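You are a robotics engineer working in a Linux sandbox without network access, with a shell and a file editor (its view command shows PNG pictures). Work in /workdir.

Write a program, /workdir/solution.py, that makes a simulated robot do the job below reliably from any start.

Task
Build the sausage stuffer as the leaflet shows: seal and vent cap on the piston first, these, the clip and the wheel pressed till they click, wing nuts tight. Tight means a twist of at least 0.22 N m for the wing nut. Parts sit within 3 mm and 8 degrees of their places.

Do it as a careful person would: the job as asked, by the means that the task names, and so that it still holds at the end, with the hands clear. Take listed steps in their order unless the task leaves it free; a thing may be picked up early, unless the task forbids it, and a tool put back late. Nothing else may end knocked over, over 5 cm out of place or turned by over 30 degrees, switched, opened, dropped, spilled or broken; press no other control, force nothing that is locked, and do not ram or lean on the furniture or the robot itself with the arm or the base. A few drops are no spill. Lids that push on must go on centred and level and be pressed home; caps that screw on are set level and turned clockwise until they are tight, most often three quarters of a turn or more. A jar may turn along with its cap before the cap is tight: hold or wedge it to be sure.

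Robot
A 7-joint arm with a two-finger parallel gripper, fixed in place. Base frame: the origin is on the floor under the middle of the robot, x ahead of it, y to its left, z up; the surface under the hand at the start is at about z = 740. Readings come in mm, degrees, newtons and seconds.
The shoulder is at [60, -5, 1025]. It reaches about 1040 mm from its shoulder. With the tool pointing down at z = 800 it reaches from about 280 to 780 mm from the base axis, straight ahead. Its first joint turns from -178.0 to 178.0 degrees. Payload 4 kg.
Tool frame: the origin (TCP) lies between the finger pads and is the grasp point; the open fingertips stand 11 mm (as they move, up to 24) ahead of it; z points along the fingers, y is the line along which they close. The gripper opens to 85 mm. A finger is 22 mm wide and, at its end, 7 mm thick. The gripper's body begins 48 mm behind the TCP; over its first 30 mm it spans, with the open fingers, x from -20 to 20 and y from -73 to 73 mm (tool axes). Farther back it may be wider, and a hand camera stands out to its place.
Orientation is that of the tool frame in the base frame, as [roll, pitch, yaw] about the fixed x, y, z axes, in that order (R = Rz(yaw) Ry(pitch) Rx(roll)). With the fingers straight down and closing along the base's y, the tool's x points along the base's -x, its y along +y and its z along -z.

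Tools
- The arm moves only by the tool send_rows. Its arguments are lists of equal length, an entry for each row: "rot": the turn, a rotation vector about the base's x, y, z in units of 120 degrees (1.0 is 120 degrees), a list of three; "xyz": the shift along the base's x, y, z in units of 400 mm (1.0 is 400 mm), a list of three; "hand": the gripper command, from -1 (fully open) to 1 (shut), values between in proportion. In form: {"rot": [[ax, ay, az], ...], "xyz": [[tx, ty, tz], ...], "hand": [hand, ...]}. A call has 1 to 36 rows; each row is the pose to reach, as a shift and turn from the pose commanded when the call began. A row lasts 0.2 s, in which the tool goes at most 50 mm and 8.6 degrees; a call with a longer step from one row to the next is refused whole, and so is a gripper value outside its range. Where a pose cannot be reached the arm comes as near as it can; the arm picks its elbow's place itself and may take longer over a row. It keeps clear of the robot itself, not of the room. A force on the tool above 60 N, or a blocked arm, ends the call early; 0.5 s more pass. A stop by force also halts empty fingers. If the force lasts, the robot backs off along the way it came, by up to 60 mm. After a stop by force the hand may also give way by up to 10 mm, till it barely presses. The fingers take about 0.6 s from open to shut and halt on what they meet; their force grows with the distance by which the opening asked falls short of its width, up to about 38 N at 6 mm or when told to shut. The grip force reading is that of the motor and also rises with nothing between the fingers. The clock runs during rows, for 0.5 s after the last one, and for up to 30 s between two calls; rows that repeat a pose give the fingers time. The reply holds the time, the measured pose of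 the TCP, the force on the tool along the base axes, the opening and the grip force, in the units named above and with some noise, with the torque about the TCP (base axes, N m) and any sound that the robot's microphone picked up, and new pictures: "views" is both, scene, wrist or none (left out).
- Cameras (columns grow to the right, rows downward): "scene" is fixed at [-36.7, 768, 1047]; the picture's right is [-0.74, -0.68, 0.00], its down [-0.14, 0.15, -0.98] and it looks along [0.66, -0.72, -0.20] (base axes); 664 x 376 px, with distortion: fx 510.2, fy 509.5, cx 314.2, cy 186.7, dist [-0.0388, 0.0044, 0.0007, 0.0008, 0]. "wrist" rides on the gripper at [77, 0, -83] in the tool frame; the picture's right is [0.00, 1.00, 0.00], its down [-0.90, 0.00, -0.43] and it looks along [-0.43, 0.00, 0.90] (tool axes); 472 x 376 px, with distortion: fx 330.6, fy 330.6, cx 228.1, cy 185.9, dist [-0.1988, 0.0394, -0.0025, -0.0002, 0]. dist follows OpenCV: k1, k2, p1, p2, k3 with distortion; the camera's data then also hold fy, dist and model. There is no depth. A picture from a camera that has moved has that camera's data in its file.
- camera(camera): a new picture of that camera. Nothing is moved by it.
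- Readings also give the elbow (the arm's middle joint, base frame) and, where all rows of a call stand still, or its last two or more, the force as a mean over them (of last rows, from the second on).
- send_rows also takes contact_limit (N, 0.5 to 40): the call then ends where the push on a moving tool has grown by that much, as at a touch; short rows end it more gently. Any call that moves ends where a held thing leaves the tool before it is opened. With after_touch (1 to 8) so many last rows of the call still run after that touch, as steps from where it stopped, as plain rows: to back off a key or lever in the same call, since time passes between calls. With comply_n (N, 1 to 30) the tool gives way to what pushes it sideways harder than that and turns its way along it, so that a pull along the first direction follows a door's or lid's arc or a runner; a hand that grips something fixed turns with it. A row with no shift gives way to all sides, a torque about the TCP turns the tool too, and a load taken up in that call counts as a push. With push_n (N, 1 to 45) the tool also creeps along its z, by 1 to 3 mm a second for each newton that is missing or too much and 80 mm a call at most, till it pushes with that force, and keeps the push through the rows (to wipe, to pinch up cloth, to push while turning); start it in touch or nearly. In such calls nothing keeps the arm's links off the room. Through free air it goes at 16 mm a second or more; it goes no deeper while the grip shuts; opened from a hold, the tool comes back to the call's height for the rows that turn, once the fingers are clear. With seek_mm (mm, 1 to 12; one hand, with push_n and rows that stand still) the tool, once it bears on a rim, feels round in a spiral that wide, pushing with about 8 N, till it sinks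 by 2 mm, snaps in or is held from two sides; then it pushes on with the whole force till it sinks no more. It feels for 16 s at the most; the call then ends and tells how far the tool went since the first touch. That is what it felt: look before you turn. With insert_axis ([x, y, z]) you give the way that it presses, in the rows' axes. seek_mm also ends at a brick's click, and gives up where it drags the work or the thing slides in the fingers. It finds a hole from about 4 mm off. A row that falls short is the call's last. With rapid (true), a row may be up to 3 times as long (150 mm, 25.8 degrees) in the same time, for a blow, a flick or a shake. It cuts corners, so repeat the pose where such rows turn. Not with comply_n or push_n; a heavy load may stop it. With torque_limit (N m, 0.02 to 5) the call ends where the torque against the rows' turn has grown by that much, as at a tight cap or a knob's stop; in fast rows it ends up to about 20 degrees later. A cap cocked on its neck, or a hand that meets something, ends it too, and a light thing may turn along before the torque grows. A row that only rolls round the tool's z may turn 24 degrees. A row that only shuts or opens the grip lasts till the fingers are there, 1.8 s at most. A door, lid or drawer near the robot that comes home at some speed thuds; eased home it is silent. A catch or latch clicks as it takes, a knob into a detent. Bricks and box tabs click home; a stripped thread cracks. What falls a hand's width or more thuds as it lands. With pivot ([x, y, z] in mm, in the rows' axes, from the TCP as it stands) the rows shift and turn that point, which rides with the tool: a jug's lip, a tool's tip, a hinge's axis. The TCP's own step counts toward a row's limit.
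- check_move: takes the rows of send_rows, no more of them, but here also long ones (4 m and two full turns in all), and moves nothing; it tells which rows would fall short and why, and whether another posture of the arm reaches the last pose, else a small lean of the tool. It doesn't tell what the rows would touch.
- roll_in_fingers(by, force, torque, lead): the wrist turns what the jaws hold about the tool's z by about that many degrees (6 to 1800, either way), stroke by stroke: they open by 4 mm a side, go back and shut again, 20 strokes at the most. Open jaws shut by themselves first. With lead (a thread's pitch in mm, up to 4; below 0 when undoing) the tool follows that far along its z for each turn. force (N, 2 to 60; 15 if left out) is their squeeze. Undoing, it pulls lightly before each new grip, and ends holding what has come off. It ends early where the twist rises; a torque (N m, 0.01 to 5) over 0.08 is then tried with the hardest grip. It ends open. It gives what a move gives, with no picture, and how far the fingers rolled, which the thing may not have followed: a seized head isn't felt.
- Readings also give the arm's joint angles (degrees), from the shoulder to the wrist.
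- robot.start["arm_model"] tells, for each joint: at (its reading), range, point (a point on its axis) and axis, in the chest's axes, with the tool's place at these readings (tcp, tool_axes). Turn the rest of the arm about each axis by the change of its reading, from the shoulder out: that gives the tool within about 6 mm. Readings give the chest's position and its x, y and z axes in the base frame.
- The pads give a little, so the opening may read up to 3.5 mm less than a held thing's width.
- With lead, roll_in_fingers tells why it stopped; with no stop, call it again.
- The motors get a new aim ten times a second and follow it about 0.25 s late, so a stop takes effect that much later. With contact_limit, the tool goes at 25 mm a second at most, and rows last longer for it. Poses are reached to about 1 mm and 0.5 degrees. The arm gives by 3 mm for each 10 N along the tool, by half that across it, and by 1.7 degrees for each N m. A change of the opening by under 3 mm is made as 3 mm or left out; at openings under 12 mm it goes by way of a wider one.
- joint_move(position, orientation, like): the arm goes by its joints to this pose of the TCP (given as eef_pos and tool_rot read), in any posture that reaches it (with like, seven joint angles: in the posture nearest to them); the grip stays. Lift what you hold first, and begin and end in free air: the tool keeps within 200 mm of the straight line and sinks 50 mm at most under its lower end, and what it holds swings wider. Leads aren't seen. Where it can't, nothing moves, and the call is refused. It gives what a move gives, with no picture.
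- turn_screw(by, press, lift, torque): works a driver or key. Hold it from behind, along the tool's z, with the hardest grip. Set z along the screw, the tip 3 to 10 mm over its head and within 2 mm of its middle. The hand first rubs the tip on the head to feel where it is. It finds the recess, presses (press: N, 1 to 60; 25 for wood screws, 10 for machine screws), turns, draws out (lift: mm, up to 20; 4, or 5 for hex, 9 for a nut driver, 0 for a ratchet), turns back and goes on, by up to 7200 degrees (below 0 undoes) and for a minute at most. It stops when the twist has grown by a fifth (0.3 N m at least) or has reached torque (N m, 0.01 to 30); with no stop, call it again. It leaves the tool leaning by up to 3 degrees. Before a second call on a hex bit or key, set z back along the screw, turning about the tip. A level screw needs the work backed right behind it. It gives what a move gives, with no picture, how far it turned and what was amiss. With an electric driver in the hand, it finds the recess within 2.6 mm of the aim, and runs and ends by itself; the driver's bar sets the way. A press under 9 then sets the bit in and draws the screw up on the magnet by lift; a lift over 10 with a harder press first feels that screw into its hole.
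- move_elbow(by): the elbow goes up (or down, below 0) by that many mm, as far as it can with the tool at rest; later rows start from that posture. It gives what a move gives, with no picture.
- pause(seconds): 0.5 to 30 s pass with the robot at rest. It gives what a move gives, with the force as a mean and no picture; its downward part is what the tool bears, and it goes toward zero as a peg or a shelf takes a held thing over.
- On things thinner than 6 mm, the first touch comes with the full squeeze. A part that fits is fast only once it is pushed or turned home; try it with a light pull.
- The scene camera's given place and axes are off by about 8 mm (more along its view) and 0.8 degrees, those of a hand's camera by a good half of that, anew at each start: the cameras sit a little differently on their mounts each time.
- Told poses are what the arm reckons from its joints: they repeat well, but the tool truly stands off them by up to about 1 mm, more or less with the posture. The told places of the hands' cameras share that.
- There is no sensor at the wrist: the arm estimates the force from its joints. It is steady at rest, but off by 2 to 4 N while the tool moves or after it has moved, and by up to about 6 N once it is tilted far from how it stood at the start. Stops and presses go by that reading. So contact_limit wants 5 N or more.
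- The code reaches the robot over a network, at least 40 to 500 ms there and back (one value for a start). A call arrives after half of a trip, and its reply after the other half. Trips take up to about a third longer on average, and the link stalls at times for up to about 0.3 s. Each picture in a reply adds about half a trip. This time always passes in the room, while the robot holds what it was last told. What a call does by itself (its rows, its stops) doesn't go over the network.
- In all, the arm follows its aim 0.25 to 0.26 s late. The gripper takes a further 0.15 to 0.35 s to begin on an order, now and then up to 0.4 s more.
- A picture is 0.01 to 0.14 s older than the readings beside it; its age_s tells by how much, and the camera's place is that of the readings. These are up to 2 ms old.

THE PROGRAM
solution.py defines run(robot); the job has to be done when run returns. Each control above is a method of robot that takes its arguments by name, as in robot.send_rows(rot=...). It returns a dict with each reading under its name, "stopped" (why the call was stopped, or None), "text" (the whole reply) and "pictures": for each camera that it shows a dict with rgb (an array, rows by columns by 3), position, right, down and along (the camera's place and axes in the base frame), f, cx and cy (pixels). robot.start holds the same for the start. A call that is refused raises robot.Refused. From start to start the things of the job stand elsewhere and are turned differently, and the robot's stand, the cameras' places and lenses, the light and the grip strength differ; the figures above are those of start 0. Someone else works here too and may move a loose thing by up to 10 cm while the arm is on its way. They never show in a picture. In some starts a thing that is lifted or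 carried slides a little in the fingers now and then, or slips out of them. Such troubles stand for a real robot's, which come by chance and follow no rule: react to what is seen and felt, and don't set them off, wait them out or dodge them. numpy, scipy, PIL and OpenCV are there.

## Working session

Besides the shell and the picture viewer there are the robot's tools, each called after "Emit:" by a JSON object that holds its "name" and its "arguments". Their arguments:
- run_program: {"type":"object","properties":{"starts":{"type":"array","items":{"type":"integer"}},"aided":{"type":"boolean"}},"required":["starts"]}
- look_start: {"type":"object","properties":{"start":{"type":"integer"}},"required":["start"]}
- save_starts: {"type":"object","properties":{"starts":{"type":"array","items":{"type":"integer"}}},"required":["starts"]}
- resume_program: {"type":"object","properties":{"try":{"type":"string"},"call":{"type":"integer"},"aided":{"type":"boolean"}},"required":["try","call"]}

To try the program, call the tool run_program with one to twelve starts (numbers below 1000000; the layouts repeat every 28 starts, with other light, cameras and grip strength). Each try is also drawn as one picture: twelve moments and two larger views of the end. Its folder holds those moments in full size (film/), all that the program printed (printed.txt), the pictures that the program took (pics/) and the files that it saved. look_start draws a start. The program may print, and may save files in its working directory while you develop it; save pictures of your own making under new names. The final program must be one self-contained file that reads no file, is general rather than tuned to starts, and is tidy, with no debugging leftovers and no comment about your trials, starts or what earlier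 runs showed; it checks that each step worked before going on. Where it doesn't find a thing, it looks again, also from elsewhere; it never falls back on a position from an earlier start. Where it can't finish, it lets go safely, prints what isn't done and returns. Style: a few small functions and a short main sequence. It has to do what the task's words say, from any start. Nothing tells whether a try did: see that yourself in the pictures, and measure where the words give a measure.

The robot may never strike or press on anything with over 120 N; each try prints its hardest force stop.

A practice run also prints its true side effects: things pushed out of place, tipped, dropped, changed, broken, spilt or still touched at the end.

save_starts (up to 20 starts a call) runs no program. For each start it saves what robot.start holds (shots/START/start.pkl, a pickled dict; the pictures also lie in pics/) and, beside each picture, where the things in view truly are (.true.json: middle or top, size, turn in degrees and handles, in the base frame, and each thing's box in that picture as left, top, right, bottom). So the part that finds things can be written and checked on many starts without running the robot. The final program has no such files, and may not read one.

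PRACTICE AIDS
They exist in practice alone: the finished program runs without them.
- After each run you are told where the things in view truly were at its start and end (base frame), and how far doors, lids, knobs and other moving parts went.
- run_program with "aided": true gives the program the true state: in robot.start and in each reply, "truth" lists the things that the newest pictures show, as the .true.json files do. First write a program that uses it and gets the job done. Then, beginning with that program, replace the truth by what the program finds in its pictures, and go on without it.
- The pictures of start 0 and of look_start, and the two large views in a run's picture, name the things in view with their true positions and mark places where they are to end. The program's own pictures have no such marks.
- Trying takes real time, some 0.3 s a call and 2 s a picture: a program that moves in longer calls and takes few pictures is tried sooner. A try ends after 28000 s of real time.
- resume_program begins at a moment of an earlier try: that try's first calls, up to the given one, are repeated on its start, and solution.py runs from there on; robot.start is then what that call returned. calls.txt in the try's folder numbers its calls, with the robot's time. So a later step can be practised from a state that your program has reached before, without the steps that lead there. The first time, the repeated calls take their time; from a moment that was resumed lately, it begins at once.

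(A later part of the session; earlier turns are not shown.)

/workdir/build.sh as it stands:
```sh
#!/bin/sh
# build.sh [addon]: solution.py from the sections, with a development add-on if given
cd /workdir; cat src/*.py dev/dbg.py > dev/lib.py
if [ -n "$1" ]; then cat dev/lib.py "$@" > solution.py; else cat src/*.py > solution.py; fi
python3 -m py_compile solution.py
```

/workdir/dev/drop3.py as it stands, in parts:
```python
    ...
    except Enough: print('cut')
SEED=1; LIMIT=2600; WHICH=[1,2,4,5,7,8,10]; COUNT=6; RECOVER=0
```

```bash
cd /workdir; grep -v "^ *[0-9]* *[0-9]* *\. \|align piston" runs/054_start25/log.txt | sed -n '/flip_seal/,$p' | cut -c1-170 | head -70; echo; sed -n '/find seal/,/find piston/p' runs/054_start3/log.txt | head -30 | cut -c1-170; grep "locate seal" runs/054_start3/log.txt | cut -c1-170
```

```text
 175    313  flip_seal
 175    313   unseat_seal
 175    313    find piston
 182    326     locate piston 0.79+0.64 0.23 0.22 [517.0 187.5 740.0 | 0.0 0.0 2.4] est-true (1.0 0.5 0.0) yaw 2/-28 tilt 0
 194    348    pick seal grip(71)
 194    348     take seal grip(71)
 202    368      align seal d (0.1 0.6 0.0 0.0 0.0 -0.4) m 0.63 [517.1 188.0 749.0 | 0.0 0.0 -23.6] est-true (1.1 1.0 -0.2) yaw -24/164 tilt 180
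 208    377     TOOK gap 69.9 of 70.6 [512.4 190.2 767.8 | 179.6 -60.3 -23.5] (0.1 0.0 -0.3 0.0 -0.3 -0.0)
 211    382    release
 213    385   find seal
 220    397    locate seal 0.58+0.45/0.57 0.17 0.15 [499.5 194.7 750.7 | 7.3 10.7 -3.6] est-true (2.3 0.0 -2.7) yaw -4/168 tilt 157
 236    441    locate seal 0.58+0.43/0.61 0.17 0.15 [500.4 193.8 754.5 | -8.8 -21.7 4.9] est-true (0.7 0.4 0.9) yaw 5/168 tilt 157
 236    441   shelve seal  
 236    441    pick seal grip(5)
 236    441     take seal grip(5)
 244    458      align seal d (-0.2 0.1 0.0 -0.0 0.0 2.3) m 0.68 [500.2 193.9 754.5 | -8.8 -21.7 7.2] est-true (0.4 0.4 0.9) yaw 7/168 tilt 157
 254    471     TOOK gap 5.5 of 5.4 [502.5 229.5 780.3 | -152.6 -69.5 -63.4] (0.5 0.0 0.3 -0.0 -0.1 -0.0)
 254    471    set_down [598.0 -68.0 740.0 | 0.0 0.0 75.0]
 261    490     lower 17
 263    493     release
 265    496   find seal
 271    508    locate seal 0.79+0.75/0.81 0.26 0.26+0.09/0.22 0.18 [596.7 -68.3 740.0 | 0.0 0.0 0.7] est-true (0.7 -0.3 -0.2) yaw 1/-128 tilt 180
 287    541    locate seal 0.79+0.69/0.71 0.26 0.26+0.09/0.18 0.18 [596.8 -68.2 740.0 | 0.0 0.0 3.0] est-true (0.8 -0.2 -0.2) yaw 3/-128 tilt 180
 287    541   shelve seal
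 287    541    pick seal grip(71)
 287    541     take seal grip(71)
 292    550      align seal d (0.6 -0.7 0.0 0.0 -0.0 -0.8) m 0.56 [597.4 -69.0 749.5 | 180.0 0.0 122.2] est-true (1.4 -1.0 -0.2) yaw 122/-128 tilt 180
 304    565     TOOK gap 42.4 of 70.6 [595.5 -66.1 764.0 | 180.0 45.1 122.3] (0.4 0.0 0.2 -0.0 0.1 -0.0)
 304    565    set_down [594.8 -64.8 774.1 | 0.0 -75.0 135.0]
 309    579     lower 17
 311    583     release
 313    586  TROUBLE it has not clicked gap 52.8
 313    586 recover
 315    589 mount seal 1
 315    589  right piston
 315    589   find piston
 320    598    locate piston 0.78+0.80 0.23 0.21 [516.6 187.7 740.0 | 0.0 0.0 -5.2] est-true (0.6 0.7 0.0) yaw -5/-28 tilt 0
 332    620  confirm seal [0.0 0.0 9.0 | 0.0 0.0 75.0]
 333    620   align seal d (-0.3 -0.4 -9.2 -0.0 0.3 -0.3) m 0.41 [516.3 187.3 748.3 | 0.2 0.2 45.7] est-true (-48.7 224.3 8.1) yaw 46/22 tilt 0
 340    636   align seal d (-0.7 -1.2 -1.9 0.2 -0.3 0.2) m 0.42 [515.9 186.4 755.6 | -0.1 -0.4 46.1] est-true (-49.1 223.4 15.3) yaw 46/22 tilt 0
 344    643   align seal d (-0.2 -0.4 -5.8 0.0 -0.1 -0.0) m 0.40 [516.4 187.3 751.7 | -0.0 -0.1 45.9] est-true (-48.6 224.3 11.4) yaw 46/22 tilt 0
 344    643   -> 
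 344    643  fit seal
 344    643   fetch seal
 344    643    right piston
 344    643     find piston
 348    651      locate piston 0.76+0.77 0.23 0.19 [516.5 187.7 740.0 | 0.0 0.0 0.6] est-true (0.5 0.7 0.0) yaw 1/-28 tilt 0
 360    673    right seal
 360    673     find seal
 366    686      locate seal 0.73+0.82/0.82 0.26 0.26+0.10/0.19 0.17 [565.2 -37.5 740.0 | 0.0 0.0 -2.8] est-true (0.2 -0.5 -0.2) yaw -3/22 tilt 0
 382    724      locate seal 0.73+0.69/0.76 0.26 0.26+0.08/0.21 0.17 [564.9 -37.4 740.0 | 0.0 0.0 1.5] est-true (-0.1 -0.4 -0.2) yaw 1/22 tilt 0
 382    724    pick seal grip(5)
 382    724     take seal grip(5)
 387    738      align seal d (0.6 -0.2 0.0 0.0 0.0 0.0) m 0.72 [565.5 -37.6 740.0 | 0.0 0.0 1.5] est-true (0.5 -0.6 -0.2) yaw 2/22 tilt 0
 392    745     TOOK gap 6.1 of 5.4 [597.9 -26.2 766.8 | -179.9 -50.1 -88.6] (0.0 -0.0 0.1 -0.0 -0.1 -0.0)
 392    745   insert seal [0.0 0.0 9.0 | 0.0 0.0 105.0]
 396    754    REFUSED joint_move it found no way there; nothing moved {'position': [571.5294877406589, 405.69891707783574, 1011.3686523800369], 'orientation': [-138.2278
 403    760    REFUSED joint_move it found no way there; nothing moved {'position': [514.2031013786413, 221.7650832680477, 971.7998173279789], 'orientation': [180.0, -50.
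 412    770    align seal d (1.3 -0.1 -0.7 -1.2 -4.9 -0.0) m 0.73 [518.1 187.4 918.6 | -4.6 0.2 75.9] est-true (0.7 -0.5 -0.7) yaw 76/98 tilt 6
 412    770    SIGHT seal px 2.3 old est-true (-0.2 -0.4 -0.0) yaw 76/98 tilt 6 fit est-true (-0.1 -0.2 -0.0) yaw 76/98 tilt 6
 414    772    align seal d (1.2 -0.2 -0.3 -1.0 -4.4 -0.0) m 0.66 [516.9 187.9 772.8 | -4.6 0.1 75.9] est-true (0.6 -0.0 -0.4) yaw 76/98 tilt 7
 414    772    SIGHT seal px 2.3 old est-true (-0.2 0.0 -0.2) yaw 76/98 tilt 7 fit est-true (-0.2 0.2 -0.2) yaw 76/98 tilt 7
 416    775    lower 21.5
 417    778    bear 3 (-4.3 1.7 0.0)
 418    779   IN seal (0.0 0.1 7.7 0.3 -0.1 0.1)
 419    780   release
 421    783  confirm seal [0.0 0.0 9.0 | 0.0 0.0 105.0]
 422    783   align seal d (0.4 -0.4 -6.7 0.3 -0.0 -0.4) m 0.73 [516.9 187.4 750.8 | 0.1 -0.3 76.9] est-true (0.9 1.4 0.6) yaw 77/99 tilt 0
 422    783   -> 1
 422    783  tamp seal

  52    106 find seal
  56    114  locate seal 0.82+0.72 0.18 0.18 [410.7 469.4 740.0 | 0.0 0.0 1.1] est-true (-0.3 0.4 -0.2) yaw 1/-8 tilt 0
  56    114 shelve seal
  56    114  pick seal grip(71)
  56    114   take seal grip(71)
  62    125    align seal d (0.1 0.2 0.0 0.0 -0.0 -0.5) m 0.70 [410.8 469.6 749.5 | 180.0 0.0 -179.4] est-true (-0.2 0.6 -0.2) yaw -179/-8 tilt 0
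  67    132    . [404.3 469.3 762.2 | -179.8 -60.0 0.7] F (0.7 -2.2 4.0) Tz 0.45 gap 43.6  stopped in row 3: the held thing left the tool; th 
  67    132   TOOK gap 43.6 of 70.6 [404.3 469.3 762.2 | -179.8 -60.0 0.7] (-0.1 -0.0 0.1 0.0 0.0 -0.0)
  67    132  set_down [642.8 -48.8 774.1 | 0.0 -75.0 135.0]
  73    148   lower 17
  74    151    . [632.6 -38.4 775.9 | 179.8 45.0 135.1] F (-0.2 0.6 5.5) Tz 0.22 gap 44.0   
  75    152   release
  77    154 ===== seal cpu 28
  77    154 mount seal 0
  77    154  fit seal
  77    154   fetch seal
  77    154    right piston
  77    154     find piston
  95    183     find seal
 100    193      locate seal 0.38 0.38+0.25/0.57 0.33 0.33+0.42/0.75 0.19 [547.7 28.7 754.3 | -21.9 9.9 -1.0] est-true (-0.5 0.5 -0.3) yaw -1/133 tilt 25
 114    223      locate seal 0.38 0.38+0.21/0.30 0.33 0.33+0.35/0.74 0.19 [548.1 28.0 755.6 | -22.0 12.4 4.5] est-true (-0.1 -0.1 0.9) yaw 5/133 tilt 25
 114    223     shelve seal
 114    223      pick seal grip(5)
 114    223       take seal grip(5)
 119    235        align seal d (0.1 -0.3 0.0 0.0 -0.0 6.6) m 0.68 [548.3 27.7 755.6 | -22.0 12.4 11.2] est-true (-0.2 -0.4 0.9) yaw 11/133 tilt 25
 126    244       TOOK gap 5.6 of 5.4 [580.0 19.5 783.8 | -179.6 -24.9 73.6] (0.9 0.0 -0.0 0.0 0.0 -0.0)
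 126    244      set_down [646.0 -52.0 740.0 | 0.0 0.0 -105.0]
 131    256       lower 17
 132    258        . [615.9 -67.3 769.1 | 179.9 -50.0 -45.0] F (-1.7 -1.6 3.4) Tz 0.31 gap 5.6  stopped in row 9: the force on the tool changed by 
 133    259       release
  30     40  locate seal 0.89+0.85 0.20 0.20 [410.9 468.8 740.0 | 0.0 0.0 -2.9] 
  56    114  locate seal 0.82+0.72 0.18 0.18 [410.7 469.4 740.0 | 0.0 0.0 1.1] est-true (-0.3 0.4 -0.2) yaw 1/-8 tilt 0
 100    193      locate seal 0.38 0.38+0.25/0.57 0.33 0.33+0.42/0.75 0.19 [547.7 28.7 754.3 | -21.9 9.9 -1.0] est-true (-0.5 0.5 -0.3) yaw -1/133 tilt 25
 114    223      locate seal 0.38 0.38+0.21/0.30 0.33 0.33+0.35/0.74 0.19 [548.1 28.0 755.6 | -22.0 12.4 4.5] est-true (-0.1 -0.1 0.9) yaw 5/133 tilt 25
 142    274      locate seal 0.79+0.78/0.87 0.35 0.35+0.24/0.52 0.18 [646.2 -51.5 740.0 | 0.0 0.0 1.8] est-true (0.2 0.5 -0.2) yaw 2/16 tilt 0
 157    300      locate seal 0.79+0.75/0.78 0.35 0.35+0.27/0.35 0.18 [646.3 -51.4 740.0 | 0.0 0.0 0.1] est-true (0.3 0.6 -0.2) yaw 0/16 tilt 0
```

```bash
cd /workdir; mkdir -p old/src_054; cp src/* old/src_054/; sed -i 's/RECOVER=0/RECOVER=1/; s/^SEED=1;/SEED=2;/' dev/drop3.py; ./build.sh dev/log.py dev/drop3.py
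```

```text
(no output)
```

Emit:
{"name": "run_program", "arguments": {"starts": [1,5,8,12,16,20], "aided": true}}

```text
start 1: the program ran to its end; ended at 1321 s after 544 calls; force stops 0; side effects: none; picture: runs/055_start1/film.png
truly, at the start (base frame, mm): stuffer stand middle [688.0, 218.0, 824.0], turned -69.0 degrees; stuffer barrel middle [750.0, 424.0, 797.0], turned 149.0 degrees; stuffing nozzle middle [506.0, 274.0, 751.0], turned -87.0 degrees; stuffer piston middle [718.0, 34.0, 822.0], turned -149.0 degrees; stuffer crosshead middle [532.0, 83.0, 751.0], turned -153.0 degrees; nozzle clip middle [464.0, 339.0, 748.0], turned -99.0 degrees; piston seal middle [587.0, 456.0, 745.0], turned 134.0 degrees; vent cap middle [780.0, -46.0, 746.0], turned 12.0 degrees; wing nut middle [478.0, 147.0, 750.0], turned -74.0 degrees; wing nut middle [436.0, -52.0, 750.0], turned -23.0 degrees; hand wheel middle [604.0, -2.0, 752.0], turned 9.0 degrees
truly, at the end (base frame, mm): stuffer stand middle [688.0, 218.0, 824.0], turned -69.0 degrees; stuffer barrel middle [750.0, 424.0, 797.0], turned 149.0 degrees; stuffing nozzle middle [645.0, -61.0, 751.0], turned 54.0 degrees; stuffer piston middle [718.0, 34.0, 822.0], turned -149.0 degrees; stuffer crosshead middle [668.0, -19.0, 751.0], turned 0.0 degrees; nozzle clip middle [550.0, -101.0, 748.0], turned 105.0 degrees; piston seal middle [500.0, 347.0, 745.0], turned 118.0 degrees; vent cap middle [494.0, 213.0, 746.0], turned 149.0 degrees; wing nut middle [478.0, 147.0, 750.0], turned -74.0 degrees; wing nut middle [436.0, -52.0, 750.0], turned -23.0 degrees; hand wheel middle [567.0, 13.0, 752.0], turned -107.0 degrees; orange sprouting tier middle [712.0, -264.0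, 761.0], turned 11.0 degrees; yellow sprouting tier middle [537.0, -240.0, 761.0], turned 61.0 degrees; leaflet middle [924.0, 197.0, 873.0], turned -89.0 degrees; sprouter catch bowl middle [685.0, -436.0, 765.0], turned -89.0 degrees
clip 83 on wheel tilt 180 (546 43 748) -> (0, 748.0) 110 calls 
vent cap 237 on nozzle tilt 90 (494 213 746) -> (90, 746.0) 30 calls 
nozzle 296 on piston tilt 172 (663 -48 751) -> (172, 751.0) 19 calls 
seal 349 on wheel tilt 31 (598 -2 762) -> (0, 745.0) 66 calls 
wheel 441 on nozzle tilt 11 (650 -33 754) -> (0, 752.0) 56 calls 
crosshead 525 on nozzle tilt 0 (668 -19 751) -> (0, 751.0) 19 calls

start 5: the program ran to its end; ended at 842 s after 391 calls; force stops 0; side effects: none; picture: runs/055_start5/film.png
truly, at the start (base frame, mm): stuffer stand middle [642.0, 224.0, 824.0], turned -64.0 degrees; stuffer barrel middle [673.0, 435.0, 797.0], turned -150.0 degrees; stuffing nozzle middle [521.0, 303.0, 751.0], turned -57.0 degrees; stuffer piston middle [569.0, 49.0, 822.0], turned 44.0 degrees; stuffer crosshead middle [485.0, 107.0, 751.0], turned 30.0 degrees; nozzle clip middle [440.0, 414.0, 748.0], turned -132.0 degrees; piston seal middle [531.0, 453.0, 745.0], turned 34.0 degrees; vent cap middle [451.0, -5.0, 746.0], turned -66.0 degrees; wing nut middle [486.0, 398.0, 750.0], turned 131.0 degrees; wing nut middle [445.0, 225.0, 750.0], turned 84.0 degrees; hand wheel middle [661.0, -24.0, 752.0], turned 133.0 degrees
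truly, at the end (base frame, mm): stuffer stand middle [642.0, 224.0, 824.0], turned -64.0 degrees; stuffer barrel middle [673.0, 435.0, 797.0], turned -150.0 degrees; stuffing nozzle middle [789.0, 2.0, 751.0], turned -90.0 degrees; stuffer piston middle [569.0, 49.0, 822.0], turned 44.0 degrees; stuffer crosshead middle [726.0, -68.0, 751.0], turned -60.0 degrees; nozzle clip middle [582.0, -83.0, 748.0], turned -120.0 degrees; piston seal middle [531.0, 452.0, 745.0], turned 34.0 degrees; vent cap middle [451.0, 518.0, 746.0], turned -153.0 degrees; wing nut middle [486.0, 398.0, 750.0], turned 131.0 degrees; wing nut middle [445.0, 225.0, 750.0], turned 84.0 degrees; hand wheel middle [532.0, 463.0, 752.0], turned 151.0 degrees
wheel 76 on seal tilt 0 (532 463 752) -> (0, 752.0) 19 calls 
clip 124 on nozzle tilt 12 (500 281 751) -> (0, 748.0) 59 calls 
crosshead 210 on clip tilt 8 (527 -68 761) -> (0, 751.0) 60 calls 
seal no grip
nozzle 306 on crosshead tilt 90 (789 2 751) -> (90, 751.0) 19 calls 
vent cap 362 on seal tilt 90 (451 518 746) -> (90, 746.0) 29 calls

start 8: the program ran to its end; ended at 1930 s after 810 calls; force stops 0; side effects: none; picture: runs/055_start8/film.png
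truly, at the start (base frame, mm): stuffer stand middle [577.0, 356.0, 824.0], turned -100.0 degrees; stuffer barrel middle [566.0, 596.0, 797.0], turned 3.0 degrees; stuffing nozzle middle [426.0, 408.0, 751.0], turned -65.0 degrees; stuffer piston middle [415.0, 105.0, 822.0], turned 55.0 degrees; stuffer crosshead middle [660.0, 160.0, 751.0], turned 144.0 degrees; nozzle clip middle [394.0, 502.0, 748.0], turned -42.0 degrees; piston seal middle [408.0, 260.0, 745.0], turned -86.0 degrees; vent cap middle [336.0, 62.0, 746.0], turned -162.0 degrees; wing nut middle [369.0, 357.0, 750.0], turned -83.0 degrees; wing nut middle [483.0, 187.0, 750.0], turned 43.0 degrees; hand wheel middle [564.0, 123.0, 752.0], turned -141.0 degrees
truly, at the end (base frame, mm): stuffer stand middle [577.0, 356.0, 824.0], turned -100.0 degrees; stuffer barrel middle [566.0, 596.0, 797.0], turned 3.0 degrees; stuffing nozzle middle [660.0, 277.0, 751.0], turned 60.0 degrees; stuffer piston middle [415.0, 105.0, 822.0], turned 55.0 degrees; stuffer crosshead middle [695.0, 60.0, 751.0], turned 60.0 degrees; nozzle clip middle [390.0, 524.0, 748.0], turned -30.0 degrees; piston seal middle [516.0, 28.0, 745.0], turned -65.0 degrees; vent cap middle [502.0, 183.0, 746.0], turned -178.0 degrees; wing nut middle [369.0, 357.0, 750.0], turned -83.0 degrees; wing nut middle [374.0, 428.0, 750.0], turned -151.0 degrees; hand wheel middle [564.0, 123.0, 752.0], turned -141.0 degrees; yellow sprouting tier middle [431.0, -63.0, 761.0], turned 61.0 degrees; orange sprouting tier middle [606.0, -87.0, 761.0], turned 11.0 degrees; leaflet middle [818.0, 374.0, 873.0], turned -89.0 degrees; wooden lid knob middle [383.0, -217.0, 754.0], turned -89.0 degrees; sprouter catch bowl middle [579.0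, -259.0, 765.0], turned -89.0 degrees
crosshead 79 on seal tilt 8 (421 218 759) -> (0, 751.0) 63 calls 
seal 173 on clip tilt 15 (406 482 754) -> (0, 745.0) 61 calls 
nozzle 264 on stand tilt 90 (660 277 751) -> (90, 751.0) 19 calls 
wing nut 314 on crosshead tilt 0 (691 56 772) -> (0, 750.0) 54 calls 
clip 395 on wheel tilt 180 (466 172 748) -> (0, 748.0) 314 calls ['the clip keeps lying the wrong way']
vent cap 746 on clip tilt 0 (433 611 748) -> (89, 746.0) 64 calls

start 12: the program ran to its end; ended at 1823 s after 810 calls; force stops 0; side effects: none; picture: runs/055_start12/film.png
truly, at the start (base frame, mm): stuffer stand middle [633.0, 304.0, 824.0], turned -68.0 degrees; stuffer barrel middle [684.0, 496.0, 797.0], turned -61.0 degrees; stuffing nozzle middle [509.0, 422.0, 751.0], turned -55.0 degrees; stuffer piston middle [706.0, 114.0, 822.0], turned -130.0 degrees; stuffer crosshead middle [509.0, 96.0, 751.0], turned 15.0 degrees; nozzle clip middle [432.0, 466.0, 748.0], turned -43.0 degrees; piston seal middle [548.0, 571.0, 745.0], turned -1.0 degrees; vent cap middle [422.0, 18.0, 746.0], turned -128.0 degrees; wing nut middle [486.0, 483.0, 750.0], turned -141.0 degrees; wing nut middle [420.0, 201.0, 750.0], turned 85.0 degrees; hand wheel middle [613.0, 2.0, 752.0], turned 7.0 degrees
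truly, at the end (base frame, mm): stuffer stand middle [633.0, 304.0, 824.0], turned -68.0 degrees; stuffer barrel middle [684.0, 496.0, 797.0], turned -61.0 degrees; stuffing nozzle middle [432.0, 122.0, 751.0], turned 171.0 degrees; stuffer piston middle [706.0, 114.0, 822.0], turned -130.0 degrees; stuffer crosshead middle [509.0, 96.0, 751.0], turned 15.0 degrees; nozzle clip middle [582.0, -20.0, 748.0], turned -120.0 degrees; piston seal middle [679.0, -20.0, 745.0], turned -38.0 degrees; vent cap middle [864.0, -5.0, 746.0], turned -107.0 degrees; wing nut middle [486.0, 483.0, 750.0], turned -141.0 degrees; wing nut middle [417.0, 199.0, 750.0], turned 85.0 degrees; hand wheel middle [453.0, 361.0, 752.0], turned 88.0 degrees; orange sprouting tier middle [677.0, -158.0, 761.0], turned 11.0 degrees; yellow sprouting tier middle [501.0, -134.0, 761.0], turned 61.0 degrees; siphon cap middle [523.0, -272.0, 751.0], turned -89.0 degrees; leaflet middle [898.0, -327.0, 873.0], turned -89.0 degrees; leaflet middle [889.0, 303.0, 873.0], turned -89.0 degrees
wing nut not taken it slipped out of the fingers
nozzle 90 on crosshead tilt 172 (432 122 751) -> (172, 751.0) 17 calls 
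clip 135 on wheel tilt 180 (596 -52 748) -> (0, 748.0) 271 calls ['the clip is not where it was']
wheel 434 on stand tilt 180 (536 178 752) -> (0, 752.0) 143 calls 
vent cap 617 on wheel tilt 90 (438 350 771) -> (90, 746.0) 94 calls ['it slipped out of the fingers']
seal 743 on crosshead tilt 0 (511 97 759) -> (0, 745.0) 67 calls

start 16: the program ran to its end; ended at 1767 s after 742 calls; force stops 0; side effects: none; picture: runs/055_start16/film.png
truly, at the start (base frame, mm): stuffer stand middle [641.0, 300.0, 824.0], turned -89.0 degrees; stuffer barrel middle [724.0, 536.0, 797.0], turned -34.0 degrees; stuffing nozzle middle [495.0, 380.0, 751.0], turned -60.0 degrees; stuffer piston middle [717.0, 105.0, 822.0], turned -127.0 degrees; stuffer crosshead middle [496.0, 137.0, 751.0], turned 16.0 degrees; nozzle clip middle [448.0, 244.0, 748.0], turned -6.0 degrees; piston seal middle [498.0, 557.0, 745.0], turned -169.0 degrees; vent cap middle [619.0, 27.0, 746.0], turned 16.0 degrees; wing nut middle [402.0, 437.0, 750.0], turned 38.0 degrees; wing nut middle [411.0, 308.0, 750.0], turned -176.0 degrees; hand wheel middle [446.0, -8.0, 752.0], turned 90.0 degrees
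truly, at the end (base frame, mm): stuffer stand middle [641.0, 300.0, 824.0], turned -89.0 degrees; stuffer barrel middle [724.0, 536.0, 797.0], turned -34.0 degrees; stuffing nozzle middle [496.0, 380.0, 751.0], turned -60.0 degrees; stuffer piston middle [717.0, 105.0, 822.0], turned -127.0 degrees; stuffer crosshead middle [789.0, -26.0, 751.0], turned 90.0 degrees; nozzle clip middle [486.0, 140.0, 748.0], turned -31.0 degrees; piston seal middle [581.0, 60.0, 745.0], turned -28.0 degrees; vent cap middle [500.0, 557.0, 746.0], turned 22.0 degrees; wing nut middle [439.0, 442.0, 750.0], turned -175.0 degrees; wing nut middle [411.0, 308.0, 750.0], turned -176.0 degrees; hand wheel middle [598.0, -52.0, 752.0], turned 105.0 degrees
vent cap 91 on seal tilt 90 (500 557 746) -> (90, 746.0) 28 calls 
seal 148 on stand tilt 22 (598 235 758) -> (0, 745.0) 60 calls 
wheel 239 on stand tilt 33 (592 288 801) -> (0, 752.0) 57 calls 
crosshead 322 on stand tilt 90 (569 202 754) -> (180, 751.0) 78 calls ['LOST', 'it slipped out of the fingers', 'the crosshead is not where it was', 'the crosshead cannot be gripped']
clip 427 on nozzle tilt 180 (446 382 748) -> (0, 748.0) 185 calls 
wing nut 639 on clip tilt 98 (513 185 747) -> (0, 750.0) 103 calls ['it slipped out of the fingers']

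start 20: the program ran to its end; ended at 1813 s after 742 calls; force stops 0; side effects: none; picture: runs/055_start20/film.png
truly, at the start (base frame, mm): stuffer stand middle [630.0, 149.0, 824.0], turned -74.0 degrees; stuffer barrel middle [669.0, 354.0, 797.0], turned 131.0 degrees; stuffing nozzle middle [504.0, 273.0, 751.0], turned -73.0 degrees; stuffer piston middle [683.0, -1.0, 822.0], turned -149.0 degrees; stuffer crosshead middle [518.0, -67.0, 751.0], turned -77.0 degrees; nozzle clip middle [439.0, 318.0, 748.0], turned 53.0 degrees; piston seal middle [545.0, 397.0, 745.0], turned 51.0 degrees; vent cap middle [514.0, 54.0, 746.0], turned 50.0 degrees; wing nut middle [542.0, 19.0, 750.0], turned -40.0 degrees; wing nut middle [406.0, 363.0, 750.0], turned 176.0 degrees; hand wheel middle [765.0, -96.0, 752.0], turned 53.0 degrees; yellow sprouting tier middle [502.0, -275.0, 761.0], turned 61.0 degrees; wooden lid knob middle [454.0, -429.0, 754.0], turned -89.0 degrees; siphon cap middle [524.0, -413.0, 751.0], turned -89.0 degrees; siphon cap middle [525.0, -473.0, 751.0], turned -89.0 degrees; orange sprouting tier middle [677.0, -299.0, 761.0], turned 11.0 degrees
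truly, at the end (base frame, mm): stuffer stand middle [630.0, 149.0, 824.0], turned -74.0 degrees; stuffer barrel middle [669.0, 354.0, 797.0], turned 131.0 degrees; stuffing nozzle middle [439.0, 276.0, 751.0], turned 16.0 degrees; stuffer piston middle [683.0, -1.0, 822.0], turned -149.0 degrees; stuffer crosshead middle [571.0, -120.0, 751.0], turned -45.0 degrees; nozzle clip middle [470.0, -147.0, 748.0], turned -30.0 degrees; piston seal middle [502.0, 381.0, 745.0], turned 57.0 degrees; vent cap middle [514.0, 54.0, 746.0], turned 50.0 degrees; wing nut middle [574.0, -117.0, 772.0], turned -34.0 degrees; wing nut middle [406.0, 363.0, 750.0], turned 176.0 degrees; hand wheel middle [611.0, -79.0, 756.0], turned 71.0 degrees; leaflet middle [889.0, 162.0, 873.0], turned -89.0 degrees
wheel 77 on crosshead tilt 180 (598 -91 752) -> (0, 752.0) 264 calls ['the wheel is not where it was']
crosshead 369 on wheel tilt 0 (571 -120 751) -> (0, 751.0) 18 calls 
wing nut 413 on crosshead tilt 0 (574 -117 772) -> (0, 750.0) 55 calls 
clip 497 on stand tilt 16 (616 62 756) -> (0, 748.0) 59 calls 
nozzle 579 on seal tilt 90 (526 376 757) -> (90, 751.0) 62 calls 
seal 674 on stand tilt 16 (560 215 754) -> (0, 745.0) 68 calls
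```

```bash
cd /workdir; f() { awk -v a=$2 -v b=$3 '$1>=a && $1<=b' runs/$1/log.txt | grep -v "^ *[0-9]* *[0-9]* *\. \|lower\|release\| take " | sed -E 's/( [0-9]\.[0-9]{2}(\+[0-9]\.[0-9]{2}(\/[0-9]\.[0-9]{2})?)?){2,}/ ../' | cut -c1-160; }; f 055_start8 395 710 | head -70; echo; f 055_start16 322 402
```

```text
 395    891 recover
 395    891 right clip
 395    891  find clip
 398    899   locate clip .. [468.2 171.6 744.9 | -14.5 10.2 -158.0] est-true (1.7 -2.8 4.6) yaw -158/25 tilt 180
 414    949   locate clip .. [466.3 172.0 756.2 | -180.0 0.0 -155.1] est-true (0.3 -0.0 0.1) yaw -155/25 tilt 180
 414    949  shelve clip
 414    949   pick clip grip(52)
 419    967     align clip d (0.3 -0.3 0.0 -0.0 -0.0 0.5) m 0.54 [466.5 171.7 756.2 | 180.0 0.0 -154.6] est-true (0.5 -0.3 0.1) yaw -155/25 tilt 180
 424    976    TOOK gap 52.1 of 51.5 [470.7 163.0 762.3 | -179.8 0.0 115.7] (0.1 -0.0 0.2 -0.0 0.0 -0.0)
 424    976   set_down [390.0 524.0 756.2 | -180.0 0.0 -165.0]
 431    991  find clip
 437   1001   locate clip .. [390.5 524.3 756.2 | -180.0 0.0 -166.0] 
 453   1047   locate clip .. [390.3 524.5 756.2 | 180.0 0.0 14.0] 
 453   1047  shelve clip
 453   1047   pick clip grip(52)
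 458   1064     align clip d (0.1 -0.8 0.0 0.0 -0.0 0.0) m 0.47 [390.4 523.7 756.2 | 180.0 0.0 14.1] 
 462   1072    TOOK gap 52.1 of 51.5 [387.9 533.0 762.4 | -179.9 -0.1 104.0] (-0.1 -0.0 0.3 0.0 -0.1 0.0)
 462   1072   set_down [390.0 524.0 756.2 | 180.0 0.0 90.0]
 469   1088  find clip
 475   1101   locate clip .. [388.4 525.2 756.2 | 180.0 0.0 90.0] est-true (-1.6 1.2 0.1) yaw 90/90 tilt 180
 491   1147   locate clip .. [389.3 523.7 756.2 | 180.0 0.0 -90.4] est-true (-0.7 -0.3 0.1) yaw -90/90 tilt 180
 491   1147  shelve clip
 491   1147   pick clip grip(52)
 496   1167     align clip d (0.5 0.2 0.0 0.0 0.0 1.3) m 0.61 [389.8 523.9 756.2 | 180.0 0.0 -89.1] est-true (-0.2 -0.1 0.1) yaw -89/90 tilt 180
 499   1174    TOOK gap 52.1 of 51.5 [399.4 524.1 762.2 | -180.0 0.2 -179.1] (0.1 0.0 0.1 -0.0 0.2 -0.0)
 499   1174   set_down [390.0 524.0 756.2 | -180.0 0.0 -165.0]
 506   1190  find clip
 512   1200   locate clip .. [390.5 524.6 756.2 | 180.0 0.0 14.3] 
 528   1246   locate clip .. [390.2 524.8 756.2 | 180.0 0.0 14.5] 
 528   1246  shelve clip
 528   1246   pick clip grip(52)
 533   1262     align clip d (-0.1 -0.7 0.0 0.0 -0.0 0.5) m 0.48 [390.1 524.0 756.2 | 180.0 0.0 15.0] 
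 542   1276    TOOK gap 52.1 of 51.5 [387.7 532.8 762.1 | 179.6 0.0 104.9] (0.4 0.0 0.0 0.0 0.0 0.0)
 542   1276   set_down [390.0 524.0 756.2 | 180.0 0.0 90.0]
 549   1292  find clip
 555   1306   locate clip .. [389.7 524.8 756.2 | 180.0 0.0 -90.1] est-true (0.7 0.8 0.1) yaw -90/90 tilt 180
 571   1350   locate clip .. [388.4 523.9 756.2 | 180.0 0.0 89.8] est-true (-0.6 -0.1 0.1) yaw 90/90 tilt 180
 571   1350  shelve clip
 571   1350   pick clip grip(52)
 577   1369     align clip d (1.3 0.1 0.0 0.0 -0.0 0.6) m 0.51 [389.7 523.9 756.2 | 180.0 0.0 90.4] est-true (0.7 -0.1 0.1) yaw 90/90 tilt 180
 582   1377    TOOK gap 52.1 of 51.5 [373.1 523.7 763.8 | -179.4 45.2 -178.8] (-0.2 0.0 0.2 0.0 0.2 0.0)
 582   1377   set_down [385.9 517.0 747.8 | -90.0 0.0 -30.0]
 586   1386    REFUSED joint_move it found no way there; nothing moved {'position': [382.1503611906018, 510.4040267610579, 969.7531646140918], 'orientation': [1
 597   1404  find clip
 603   1416   locate clip .. [385.2 517.1 747.8 | -90.0 0.0 -30.7] est-true (-0.6 0.1 -0.2) yaw -31/-30 tilt 90
 619   1460   locate clip .. [385.5 517.1 747.8 | -90.0 0.0 -30.2] est-true (-0.4 0.1 -0.2) yaw -30/-30 tilt 90
 619   1460  shelve clip
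 619   1460   pick clip grip(52)
 624   1474     align clip d (-0.2 -0.3 0.0 -0.0 -0.0 -0.3) m 0.57 [385.2 516.8 747.8 | -90.0 0.0 -30.5] est-true (-0.6 -0.2 -0.2) yaw -31/-30 tilt 90
 630   1483    TOOK gap 52.1 of 51.5 [394.2 531.9 762.1 | -179.6 -0.2 59.6] (0.0 -0.0 -0.0 0.0 -0.2 -0.0)
 630   1483   set_down [398.1 524.0 747.8 | -90.0 0.0 90.0]
 637   1502  find clip
 643   1515   locate clip .. [398.6 524.0 747.8 | -90.0 0.0 89.0] est-true (1.5 0.1 -0.2) yaw 89/89 tilt 90
 659   1560   locate clip .. [397.4 524.0 747.8 | -90.0 0.0 89.2] est-true (0.3 0.2 -0.2) yaw 89/89 tilt 90
 659   1560  shelve clip
 659   1560   pick clip grip(52)
 665   1578     align clip d (0.7 0.3 0.0 0.0 0.0 1.4) m 0.56 [398.1 524.3 747.8 | -90.0 0.0 90.5] est-true (1.0 0.2 -0.2) yaw 91/89 tilt 90
 673   1591    TOOK gap 52.1 of 51.5 [373.8 523.7 763.6 | -179.9 45.0 -179.4] (-0.1 0.0 -0.2 -0.0 0.0 0.0)
 673   1591   set_down [390.0 524.0 740.0 | 0.0 0.0 -30.0]
 676   1598    REFUSED joint_move it found no way there; nothing moved {'position': [382.100241286486, 510.3172165406588, 969.7223656627054], 'orientation': [18
 687   1616  TROUBLE the clip keeps lying the wrong way gap 62.4
 687   1616 recover
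 689   1620 right clip
 689   1620  find clip
 693   1626   locate clip .. [389.2 525.4 740.0 | 0.0 0.0 -29.7] est-true (-0.8 1.4 0.1) yaw -30/-30 tilt 0
 709   1672   locate clip .. [389.2 524.0 740.0 | 0.0 0.0 -29.8] est-true (-0.8 -0.0 0.1) yaw -30/-30 tilt 0
 709   1672 ===== vent cap
 709   1672 right vent cap
 709   1672  find vent cap

 322    737 recover
 322    737 right crosshead
 322    737  find crosshead
 325    740   locate crosshead .. [575.6 211.0 753.8 | -90.0 0.0 139.9] est-true (-0.5 0.5 -0.2) yaw 140/-40 tilt 90
 341    784   locate crosshead .. [575.5 211.2 753.8 | -90.0 0.0 140.0] est-true (-0.6 0.7 -0.2) yaw 140/-40 tilt 90
 341    784  shelve crosshead
 341    784   pick crosshead grip(26)
 347    807     align crosshead d (0.4 -0.7 0.0 0.0 0.0 -0.2) m 0.72 [575.9 210.5 753.8 | -90.0 0.0 139.8] est-true (-0.2 0.1 -0.2) yaw 140/-40 tilt 90
 353    817    TOOK gap 25.9 of 25.8 [552.4 183.8 768.8 | -180.0 29.7 -130.2] (0.5 0.0 -0.1 -0.0 -0.3 0.0)
 353    817   set_down [768.9 -20.0 746.9 | -30.0 0.0 -90.0]
 356    828    TROUBLE it slipped out of the fingers gap 15.7
 356    828 recover
 357    830 right crosshead
 357    830  find crosshead
 361    835   locate crosshead .. [697.7 -20.5 762.0 | 180.0 0.0 90.3] est-true (-0.3 0.5 0.0) yaw 90/90 tilt 180
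 375    867   locate crosshead .. [697.5 -20.9 762.0 | 180.0 0.0 90.3] est-true (-0.5 0.1 0.0) yaw 90/90 tilt 180
 375    867  shelve crosshead
 375    867   pick crosshead grip(28)
 380    892     align crosshead d (4.0 -0.6 0.0 0.0 -0.0 -4.0) m 0.12 [701.5 -21.5 762.0 | 180.0 0.0 86.3] est-true (-87.5 4.5 0.0) yaw 86/90 tilt 180
 380    892     TROUBLE the crosshead is not where it was gap 43.9
 380    892 recover
 382    896 right crosshead
 382    896  find crosshead
 387    906   locate crosshead .. [787.9 -26.6 762.0 | 180.0 0.0 -90.0] est-true (-1.1 -0.6 0.0) yaw -90/90 tilt 180
 399    933   locate crosshead .. [788.2 -26.4 762.0 | 180.0 0.0 90.0] est-true (-0.8 -0.4 0.0) yaw 90/90 tilt 180
 399    933  shelve crosshead
 399    933   TROUBLE the crosshead cannot be gripped gap 85.1
 399    933 recover
 400    950 ===== clip
 400    950 right clip
 400    950  find clip
```

```bash
cd /workdir; f() { awk -v a=$2 -v b=$3 '$1>=a && $1<=b' runs/$1/log.txt | grep -v "^ *[0-9]* *[0-9]* *\. \|lower\|release\| take \|find\|shelve\| pick" | sed -E 's/( [0-9]\.[0-9]{2}(\+[0-9]\.[0-9]{2}(\/[0-9]\.[0-9]{2})?)?){2,}/ ../' | cut -c1-150; }; f 055_start12 135 406 | head -40; echo; f 055_start20 77 341 | head -48
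```

```text
 135    269 recover
 135    269 right clip
 138    272   locate clip .. [596.1 -52.7 756.2 | 180.0 0.0 65.5] est-true (0.1 -0.7 0.1) yaw 66/-114 tilt 180
 152    305   locate clip .. [595.1 -52.3 756.2 | -180.0 0.0 -114.3] est-true (-0.9 -0.3 0.1) yaw -114/-114 tilt 180
 152    305   clear  clip
 157    319     locate wheel .. [613.2 2.2 740.0 | 0.0 0.0 127.7] est-true (0.2 0.2 0.5) yaw 128/7 tilt 0
 163    331       align wheel d (0.2 0.5 0.0 0.0 0.0 0.9) m 0.63 [613.3 2.7 740.0 | 0.0 0.0 128.7] est-true (0.3 0.7 0.5) yaw 129/7 tilt 0
 167    338      TOOK gap 57.8 of 57.5 [613.6 2.6 769.8 | -180.0 -0.1 -87.0] (-0.1 0.0 0.4 -0.0 -0.1 -0.0)
 167    338     set_down [454.0 396.0 740.0 | 0.0 0.0 0.0]
 181    375   locate clip .. [595.1 -51.3 756.2 | -180.0 0.0 65.7] est-true (-0.9 0.7 0.1) yaw 66/-114 tilt 180
 194    403   locate clip .. [595.2 -52.1 756.2 | 180.0 0.0 65.6] est-true (-0.8 -0.1 0.1) yaw 66/-114 tilt 180
 199    416     align clip d (-0.2 -0.1 0.0 -0.0 -0.0 -0.1) m 0.51 [595.1 -52.3 756.2 | 180.0 0.0 65.5] est-true (-0.9 -0.3 0.1) yaw 65/-114 tilt 180
 208    428    TOOK gap 52.1 of 51.5 [586.5 -48.7 762.2 | 179.8 0.1 -24.5] (-0.2 0.0 0.1 0.0 0.1 -0.0)
 208    428   set_down [582.0 -20.0 756.2 | 180.0 0.0 60.0]
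 220    448   locate clip .. [583.0 -20.7 756.2 | 180.0 0.0 59.7] est-true (0.0 1.3 0.1) yaw 60/-120 tilt 180
 233    472   locate clip .. [583.2 -21.2 756.2 | 180.0 0.0 -120.3] est-true (0.2 0.8 0.1) yaw -120/-120 tilt 180
 238    486     align clip d (0.2 0.3 0.0 0.0 0.0 0.8) m 0.56 [583.4 -20.9 756.2 | -180.0 0.0 -119.5] est-true (0.4 1.1 0.1) yaw -119/-120 tilt 180
 241    492    TOOK gap 52.1 of 51.5 [591.6 -25.7 762.6 | -179.9 -0.2 -29.4] (-0.1 0.0 0.5 0.0 -0.2 -0.0)
 241    492   set_down [582.0 -20.0 756.2 | 180.0 0.0 -0.0]
 254    524   locate clip .. [582.4 -20.0 756.2 | 180.0 0.0 179.6] est-true (0.4 -1.0 0.1) yaw 180/0 tilt 180
 267    550   locate clip .. [581.9 -19.8 756.2 | 180.0 0.0 -0.1] est-true (-0.1 -0.8 0.1) yaw -0/0 tilt 180
 272    570     align clip d (0.0 0.8 0.0 -0.0 0.0 -0.1) m 0.74 [582.0 -19.0 756.2 | 180.0 0.0 -0.3] est-true (-0.0 0.0 0.1) yaw -0/0 tilt 180
 282    582    TOOK gap 52.1 of 51.5 [581.6 -2.7 764.1 | 179.7 -45.2 -89.9] (-0.3 0.0 0.2 0.0 -0.2 -0.0)
 282    582   set_down [584.1 -12.2 747.8 | -90.0 0.0 165.0]
 296    616   locate clip .. [584.9 -10.7 747.8 | -90.0 0.0 165.0] est-true (-0.2 0.5 -0.2) yaw 165/165 tilt 90
 308    640   locate clip .. [584.7 -10.5 747.8 | -90.0 0.0 165.1] est-true (-0.3 0.6 -0.2) yaw 165/165 tilt 90
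 313    655     align clip d (-0.0 0.2 0.0 -0.0 0.0 0.7) m 0.55 [584.7 -10.3 747.8 | -90.0 0.0 165.8] est-true (-0.2 0.8 -0.2) yaw 166/165 tilt 90
 318    663    TOOK gap 52.1 of 51.5 [580.5 -27.5 761.8 | 179.7 0.4 75.9] (0.2 0.0 -0.4 -0.0 0.4 -0.0)
 318    663   set_down [589.0 -24.1 747.8 | -90.0 0.0 60.0]
 330    688   locate clip .. [589.0 -24.7 747.8 | -90.0 0.0 60.6] est-true (-0.0 -0.7 -0.2) yaw 61/59 tilt 90
 343    715   locate clip .. [589.3 -24.3 747.8 | -90.0 0.0 59.6] est-true (0.4 -0.2 -0.2) yaw 60/59 tilt 90
 349    731     align clip d (-6.5 1.7 0.0 0.0 0.0 5.0) m 0.11 [582.8 -22.6 747.8 | -90.0 0.0 64.6] est-true (-21.5 -51.1 -0.2) yaw 65/57 tilt 90
 349    731     TROUBLE the clip is not where it was gap 68.0
 349    731 recover
 351    734 right clip
 355    746   locate clip .. [611.0 55.1 747.8 | -90.0 0.0 55.1] est-true (-0.7 -0.2 -0.2) yaw 55/55 tilt 90
 370    776   locate clip .. [611.3 55.1 747.8 | -90.0 0.0 55.2] est-true (-0.4 -0.3 -0.2) yaw 55/55 tilt 90
 376    790     align clip d (0.7 -0.2 0.0 -0.0 0.0 0.5) m 0.55 [612.0 54.8 747.8 | -90.0 0.0 55.7] est-true (0.3 -0.6 -0.2) yaw 56/55 tilt 90
 380    797    TOOK gap 52.1 of 51.5 [591.8 68.6 763.5 | 179.7 45.3 145.7] (-0.1 0.0 -0.1 -0.0 0.3 0.0)
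 380    797   set_down [582.0 -20.0 740.0 | 0.0 0.0 -120.0]

  77    173 recover
  77    173 right wheel
  80    176   locate wheel .. [598.6 -91.7 762.7 | 179.7 -0.3 -143.6] est-true (0.5 -0.7 -1.8) yaw -144/13 tilt 180
  96    219   locate wheel .. [597.7 -91.4 765.0 | 180.0 0.0 142.3] est-true (-0.3 -0.4 0.5) yaw 142/13 tilt 180
 101    248     align wheel d (0.9 -0.3 0.0 0.0 0.0 0.9) m 0.50 [598.6 -91.6 765.0 | -180.0 0.0 143.1] est-true (0.6 -0.6 0.5) yaw 143/13 tilt 180
 113    266    TOOK gap 57.6 of 57.5 [599.4 -91.1 761.8 | 179.8 -0.1 -36.9] (-0.3 0.0 0.9 0.0 -0.1 -0.0)
 113    266   set_down [614.0 -100.0 765.0 | 180.0 0.0 105.0]
 126    290   locate wheel .. [614.6 -100.1 762.8 | 178.6 -1.6 -149.7] est-true (0.1 -0.1 -1.7) yaw -150/-28 tilt 180
 142    333   locate wheel .. [613.8 -100.1 765.0 | -180.0 0.0 -149.5] est-true (-0.2 -0.1 0.5) yaw -150/-28 tilt 180
 147    362     align wheel d (0.5 0.7 0.0 -0.0 -0.0 1.4) m 0.43 [614.4 -99.4 765.0 | -180.0 0.0 -148.2] est-true (0.4 0.6 0.5) yaw -148/-28 tilt 180
 153    372    TOOK gap 57.6 of 57.5 [614.1 -99.1 760.9 | 179.8 -0.1 31.8] (0.1 0.0 0.0 0.0 -0.1 0.0)
 153    372   set_down [614.0 -100.0 765.0 | 180.0 0.0 105.0]
 166    400   locate wheel .. [614.0 -99.7 763.0 | -178.7 1.6 30.5] est-true (-0.5 0.4 -1.5) yaw 30/-136 tilt 180
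 182    442   locate wheel .. [613.4 -99.7 765.0 | 180.0 0.0 106.2] est-true (-0.6 0.3 0.5) yaw 106/-136 tilt 180
 188    475     align wheel d (-2.9 -4.0 0.0 0.0 0.0 -0.5) m 0.10 [610.5 -103.8 765.0 | 180.0 0.0 105.7] est-true (30.5 -57.8 0.5) yaw 106/-134 tilt 1
 188    475     TROUBLE the wheel is not where it was gap 74.4
 188    475 recover
 190    479 right wheel
 195    487   locate wheel .. [579.7 -46.3 762.7 | -179.1 -0.5 140.1] est-true (-0.6 -0.4 -1.8) yaw 140/-134 tilt 180
 211    535   locate wheel .. [579.4 -46.8 765.0 | 180.0 0.0 -73.8] est-true (-0.6 -0.8 0.5) yaw -74/-134 tilt 180
 216    569     align wheel d (0.4 -0.3 0.0 -0.0 0.0 -2.9) m 0.48 [579.9 -47.1 765.0 | 180.0 0.0 -76.7] est-true (-0.1 -1.1 0.5) yaw -77/-134 tilt 180
 226    584    TOOK gap 57.6 of 57.5 [580.1 -47.5 761.0 | -179.9 -0.4 -76.5] (-0.4 0.0 0.1 0.0 -0.4 0.0)
 226    584   set_down [614.0 -100.0 765.0 | 180.0 0.0 105.0]
 240    619   locate wheel .. [614.6 -101.1 762.9 | -178.7 -1.9 138.7] est-true (0.1 0.0 -1.6) yaw 139/45 tilt 180
 256    662   locate wheel .. [614.0 -100.7 765.0 | 180.0 0.0 -3.7] est-true (-0.0 0.3 0.5) yaw -4/45 tilt 180
 261    694     align wheel d (0.4 -0.1 0.0 0.0 0.0 -0.8) m 0.52 [614.3 -100.8 765.0 | 180.0 0.0 -4.5] est-true (0.3 0.2 0.5) yaw -4/45 tilt 180
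 264    701    TOOK gap 57.6 of 57.5 [614.5 -100.5 761.0 | 179.9 0.0 -4.8] (-0.2 -0.0 0.1 -0.0 0.0 0.0)
 264    701   set_down [614.0 -100.0 765.0 | 180.0 0.0 105.0]
 277    731   locate wheel .. [614.2 -99.7 762.8 | -179.4 1.8 29.3] est-true (-0.2 -0.8 -1.7) yaw 29/151 tilt 180
 293    776   locate wheel .. [613.6 -99.7 765.0 | 180.0 0.0 106.1] est-true (-0.4 -0.7 0.5) yaw 106/151 tilt 180
 299    810     align wheel d (-0.7 2.1 0.0 0.0 0.0 -2.4) m 0.40 [612.9 -97.6 765.0 | 180.0 0.0 103.8] est-true (-1.1 1.4 0.5) yaw 104/151 tilt 180
 310    826    TOOK gap 57.6 of 57.5 [611.9 -91.0 763.6 | -179.8 45.2 104.3] (-0.1 0.0 1.0 -0.0 0.2 0.0)
 310    826   set_down [604.4 -90.4 765.4 | 0.0 -75.0 135.0]
 325    860   locate wheel .. [590.9 -75.5 740.0 | 0.0 0.0 -142.0] est-true (-1.1 -0.5 0.5) yaw -142/97 tilt 0
 341    903   locate wheel .. [591.1 -75.5 740.0 | 0.0 0.0 74.3] est-true (-0.9 -0.5 0.5) yaw 74/97 tilt 0
 341    903 ===== crosshead
 341    903 right crosshead
```

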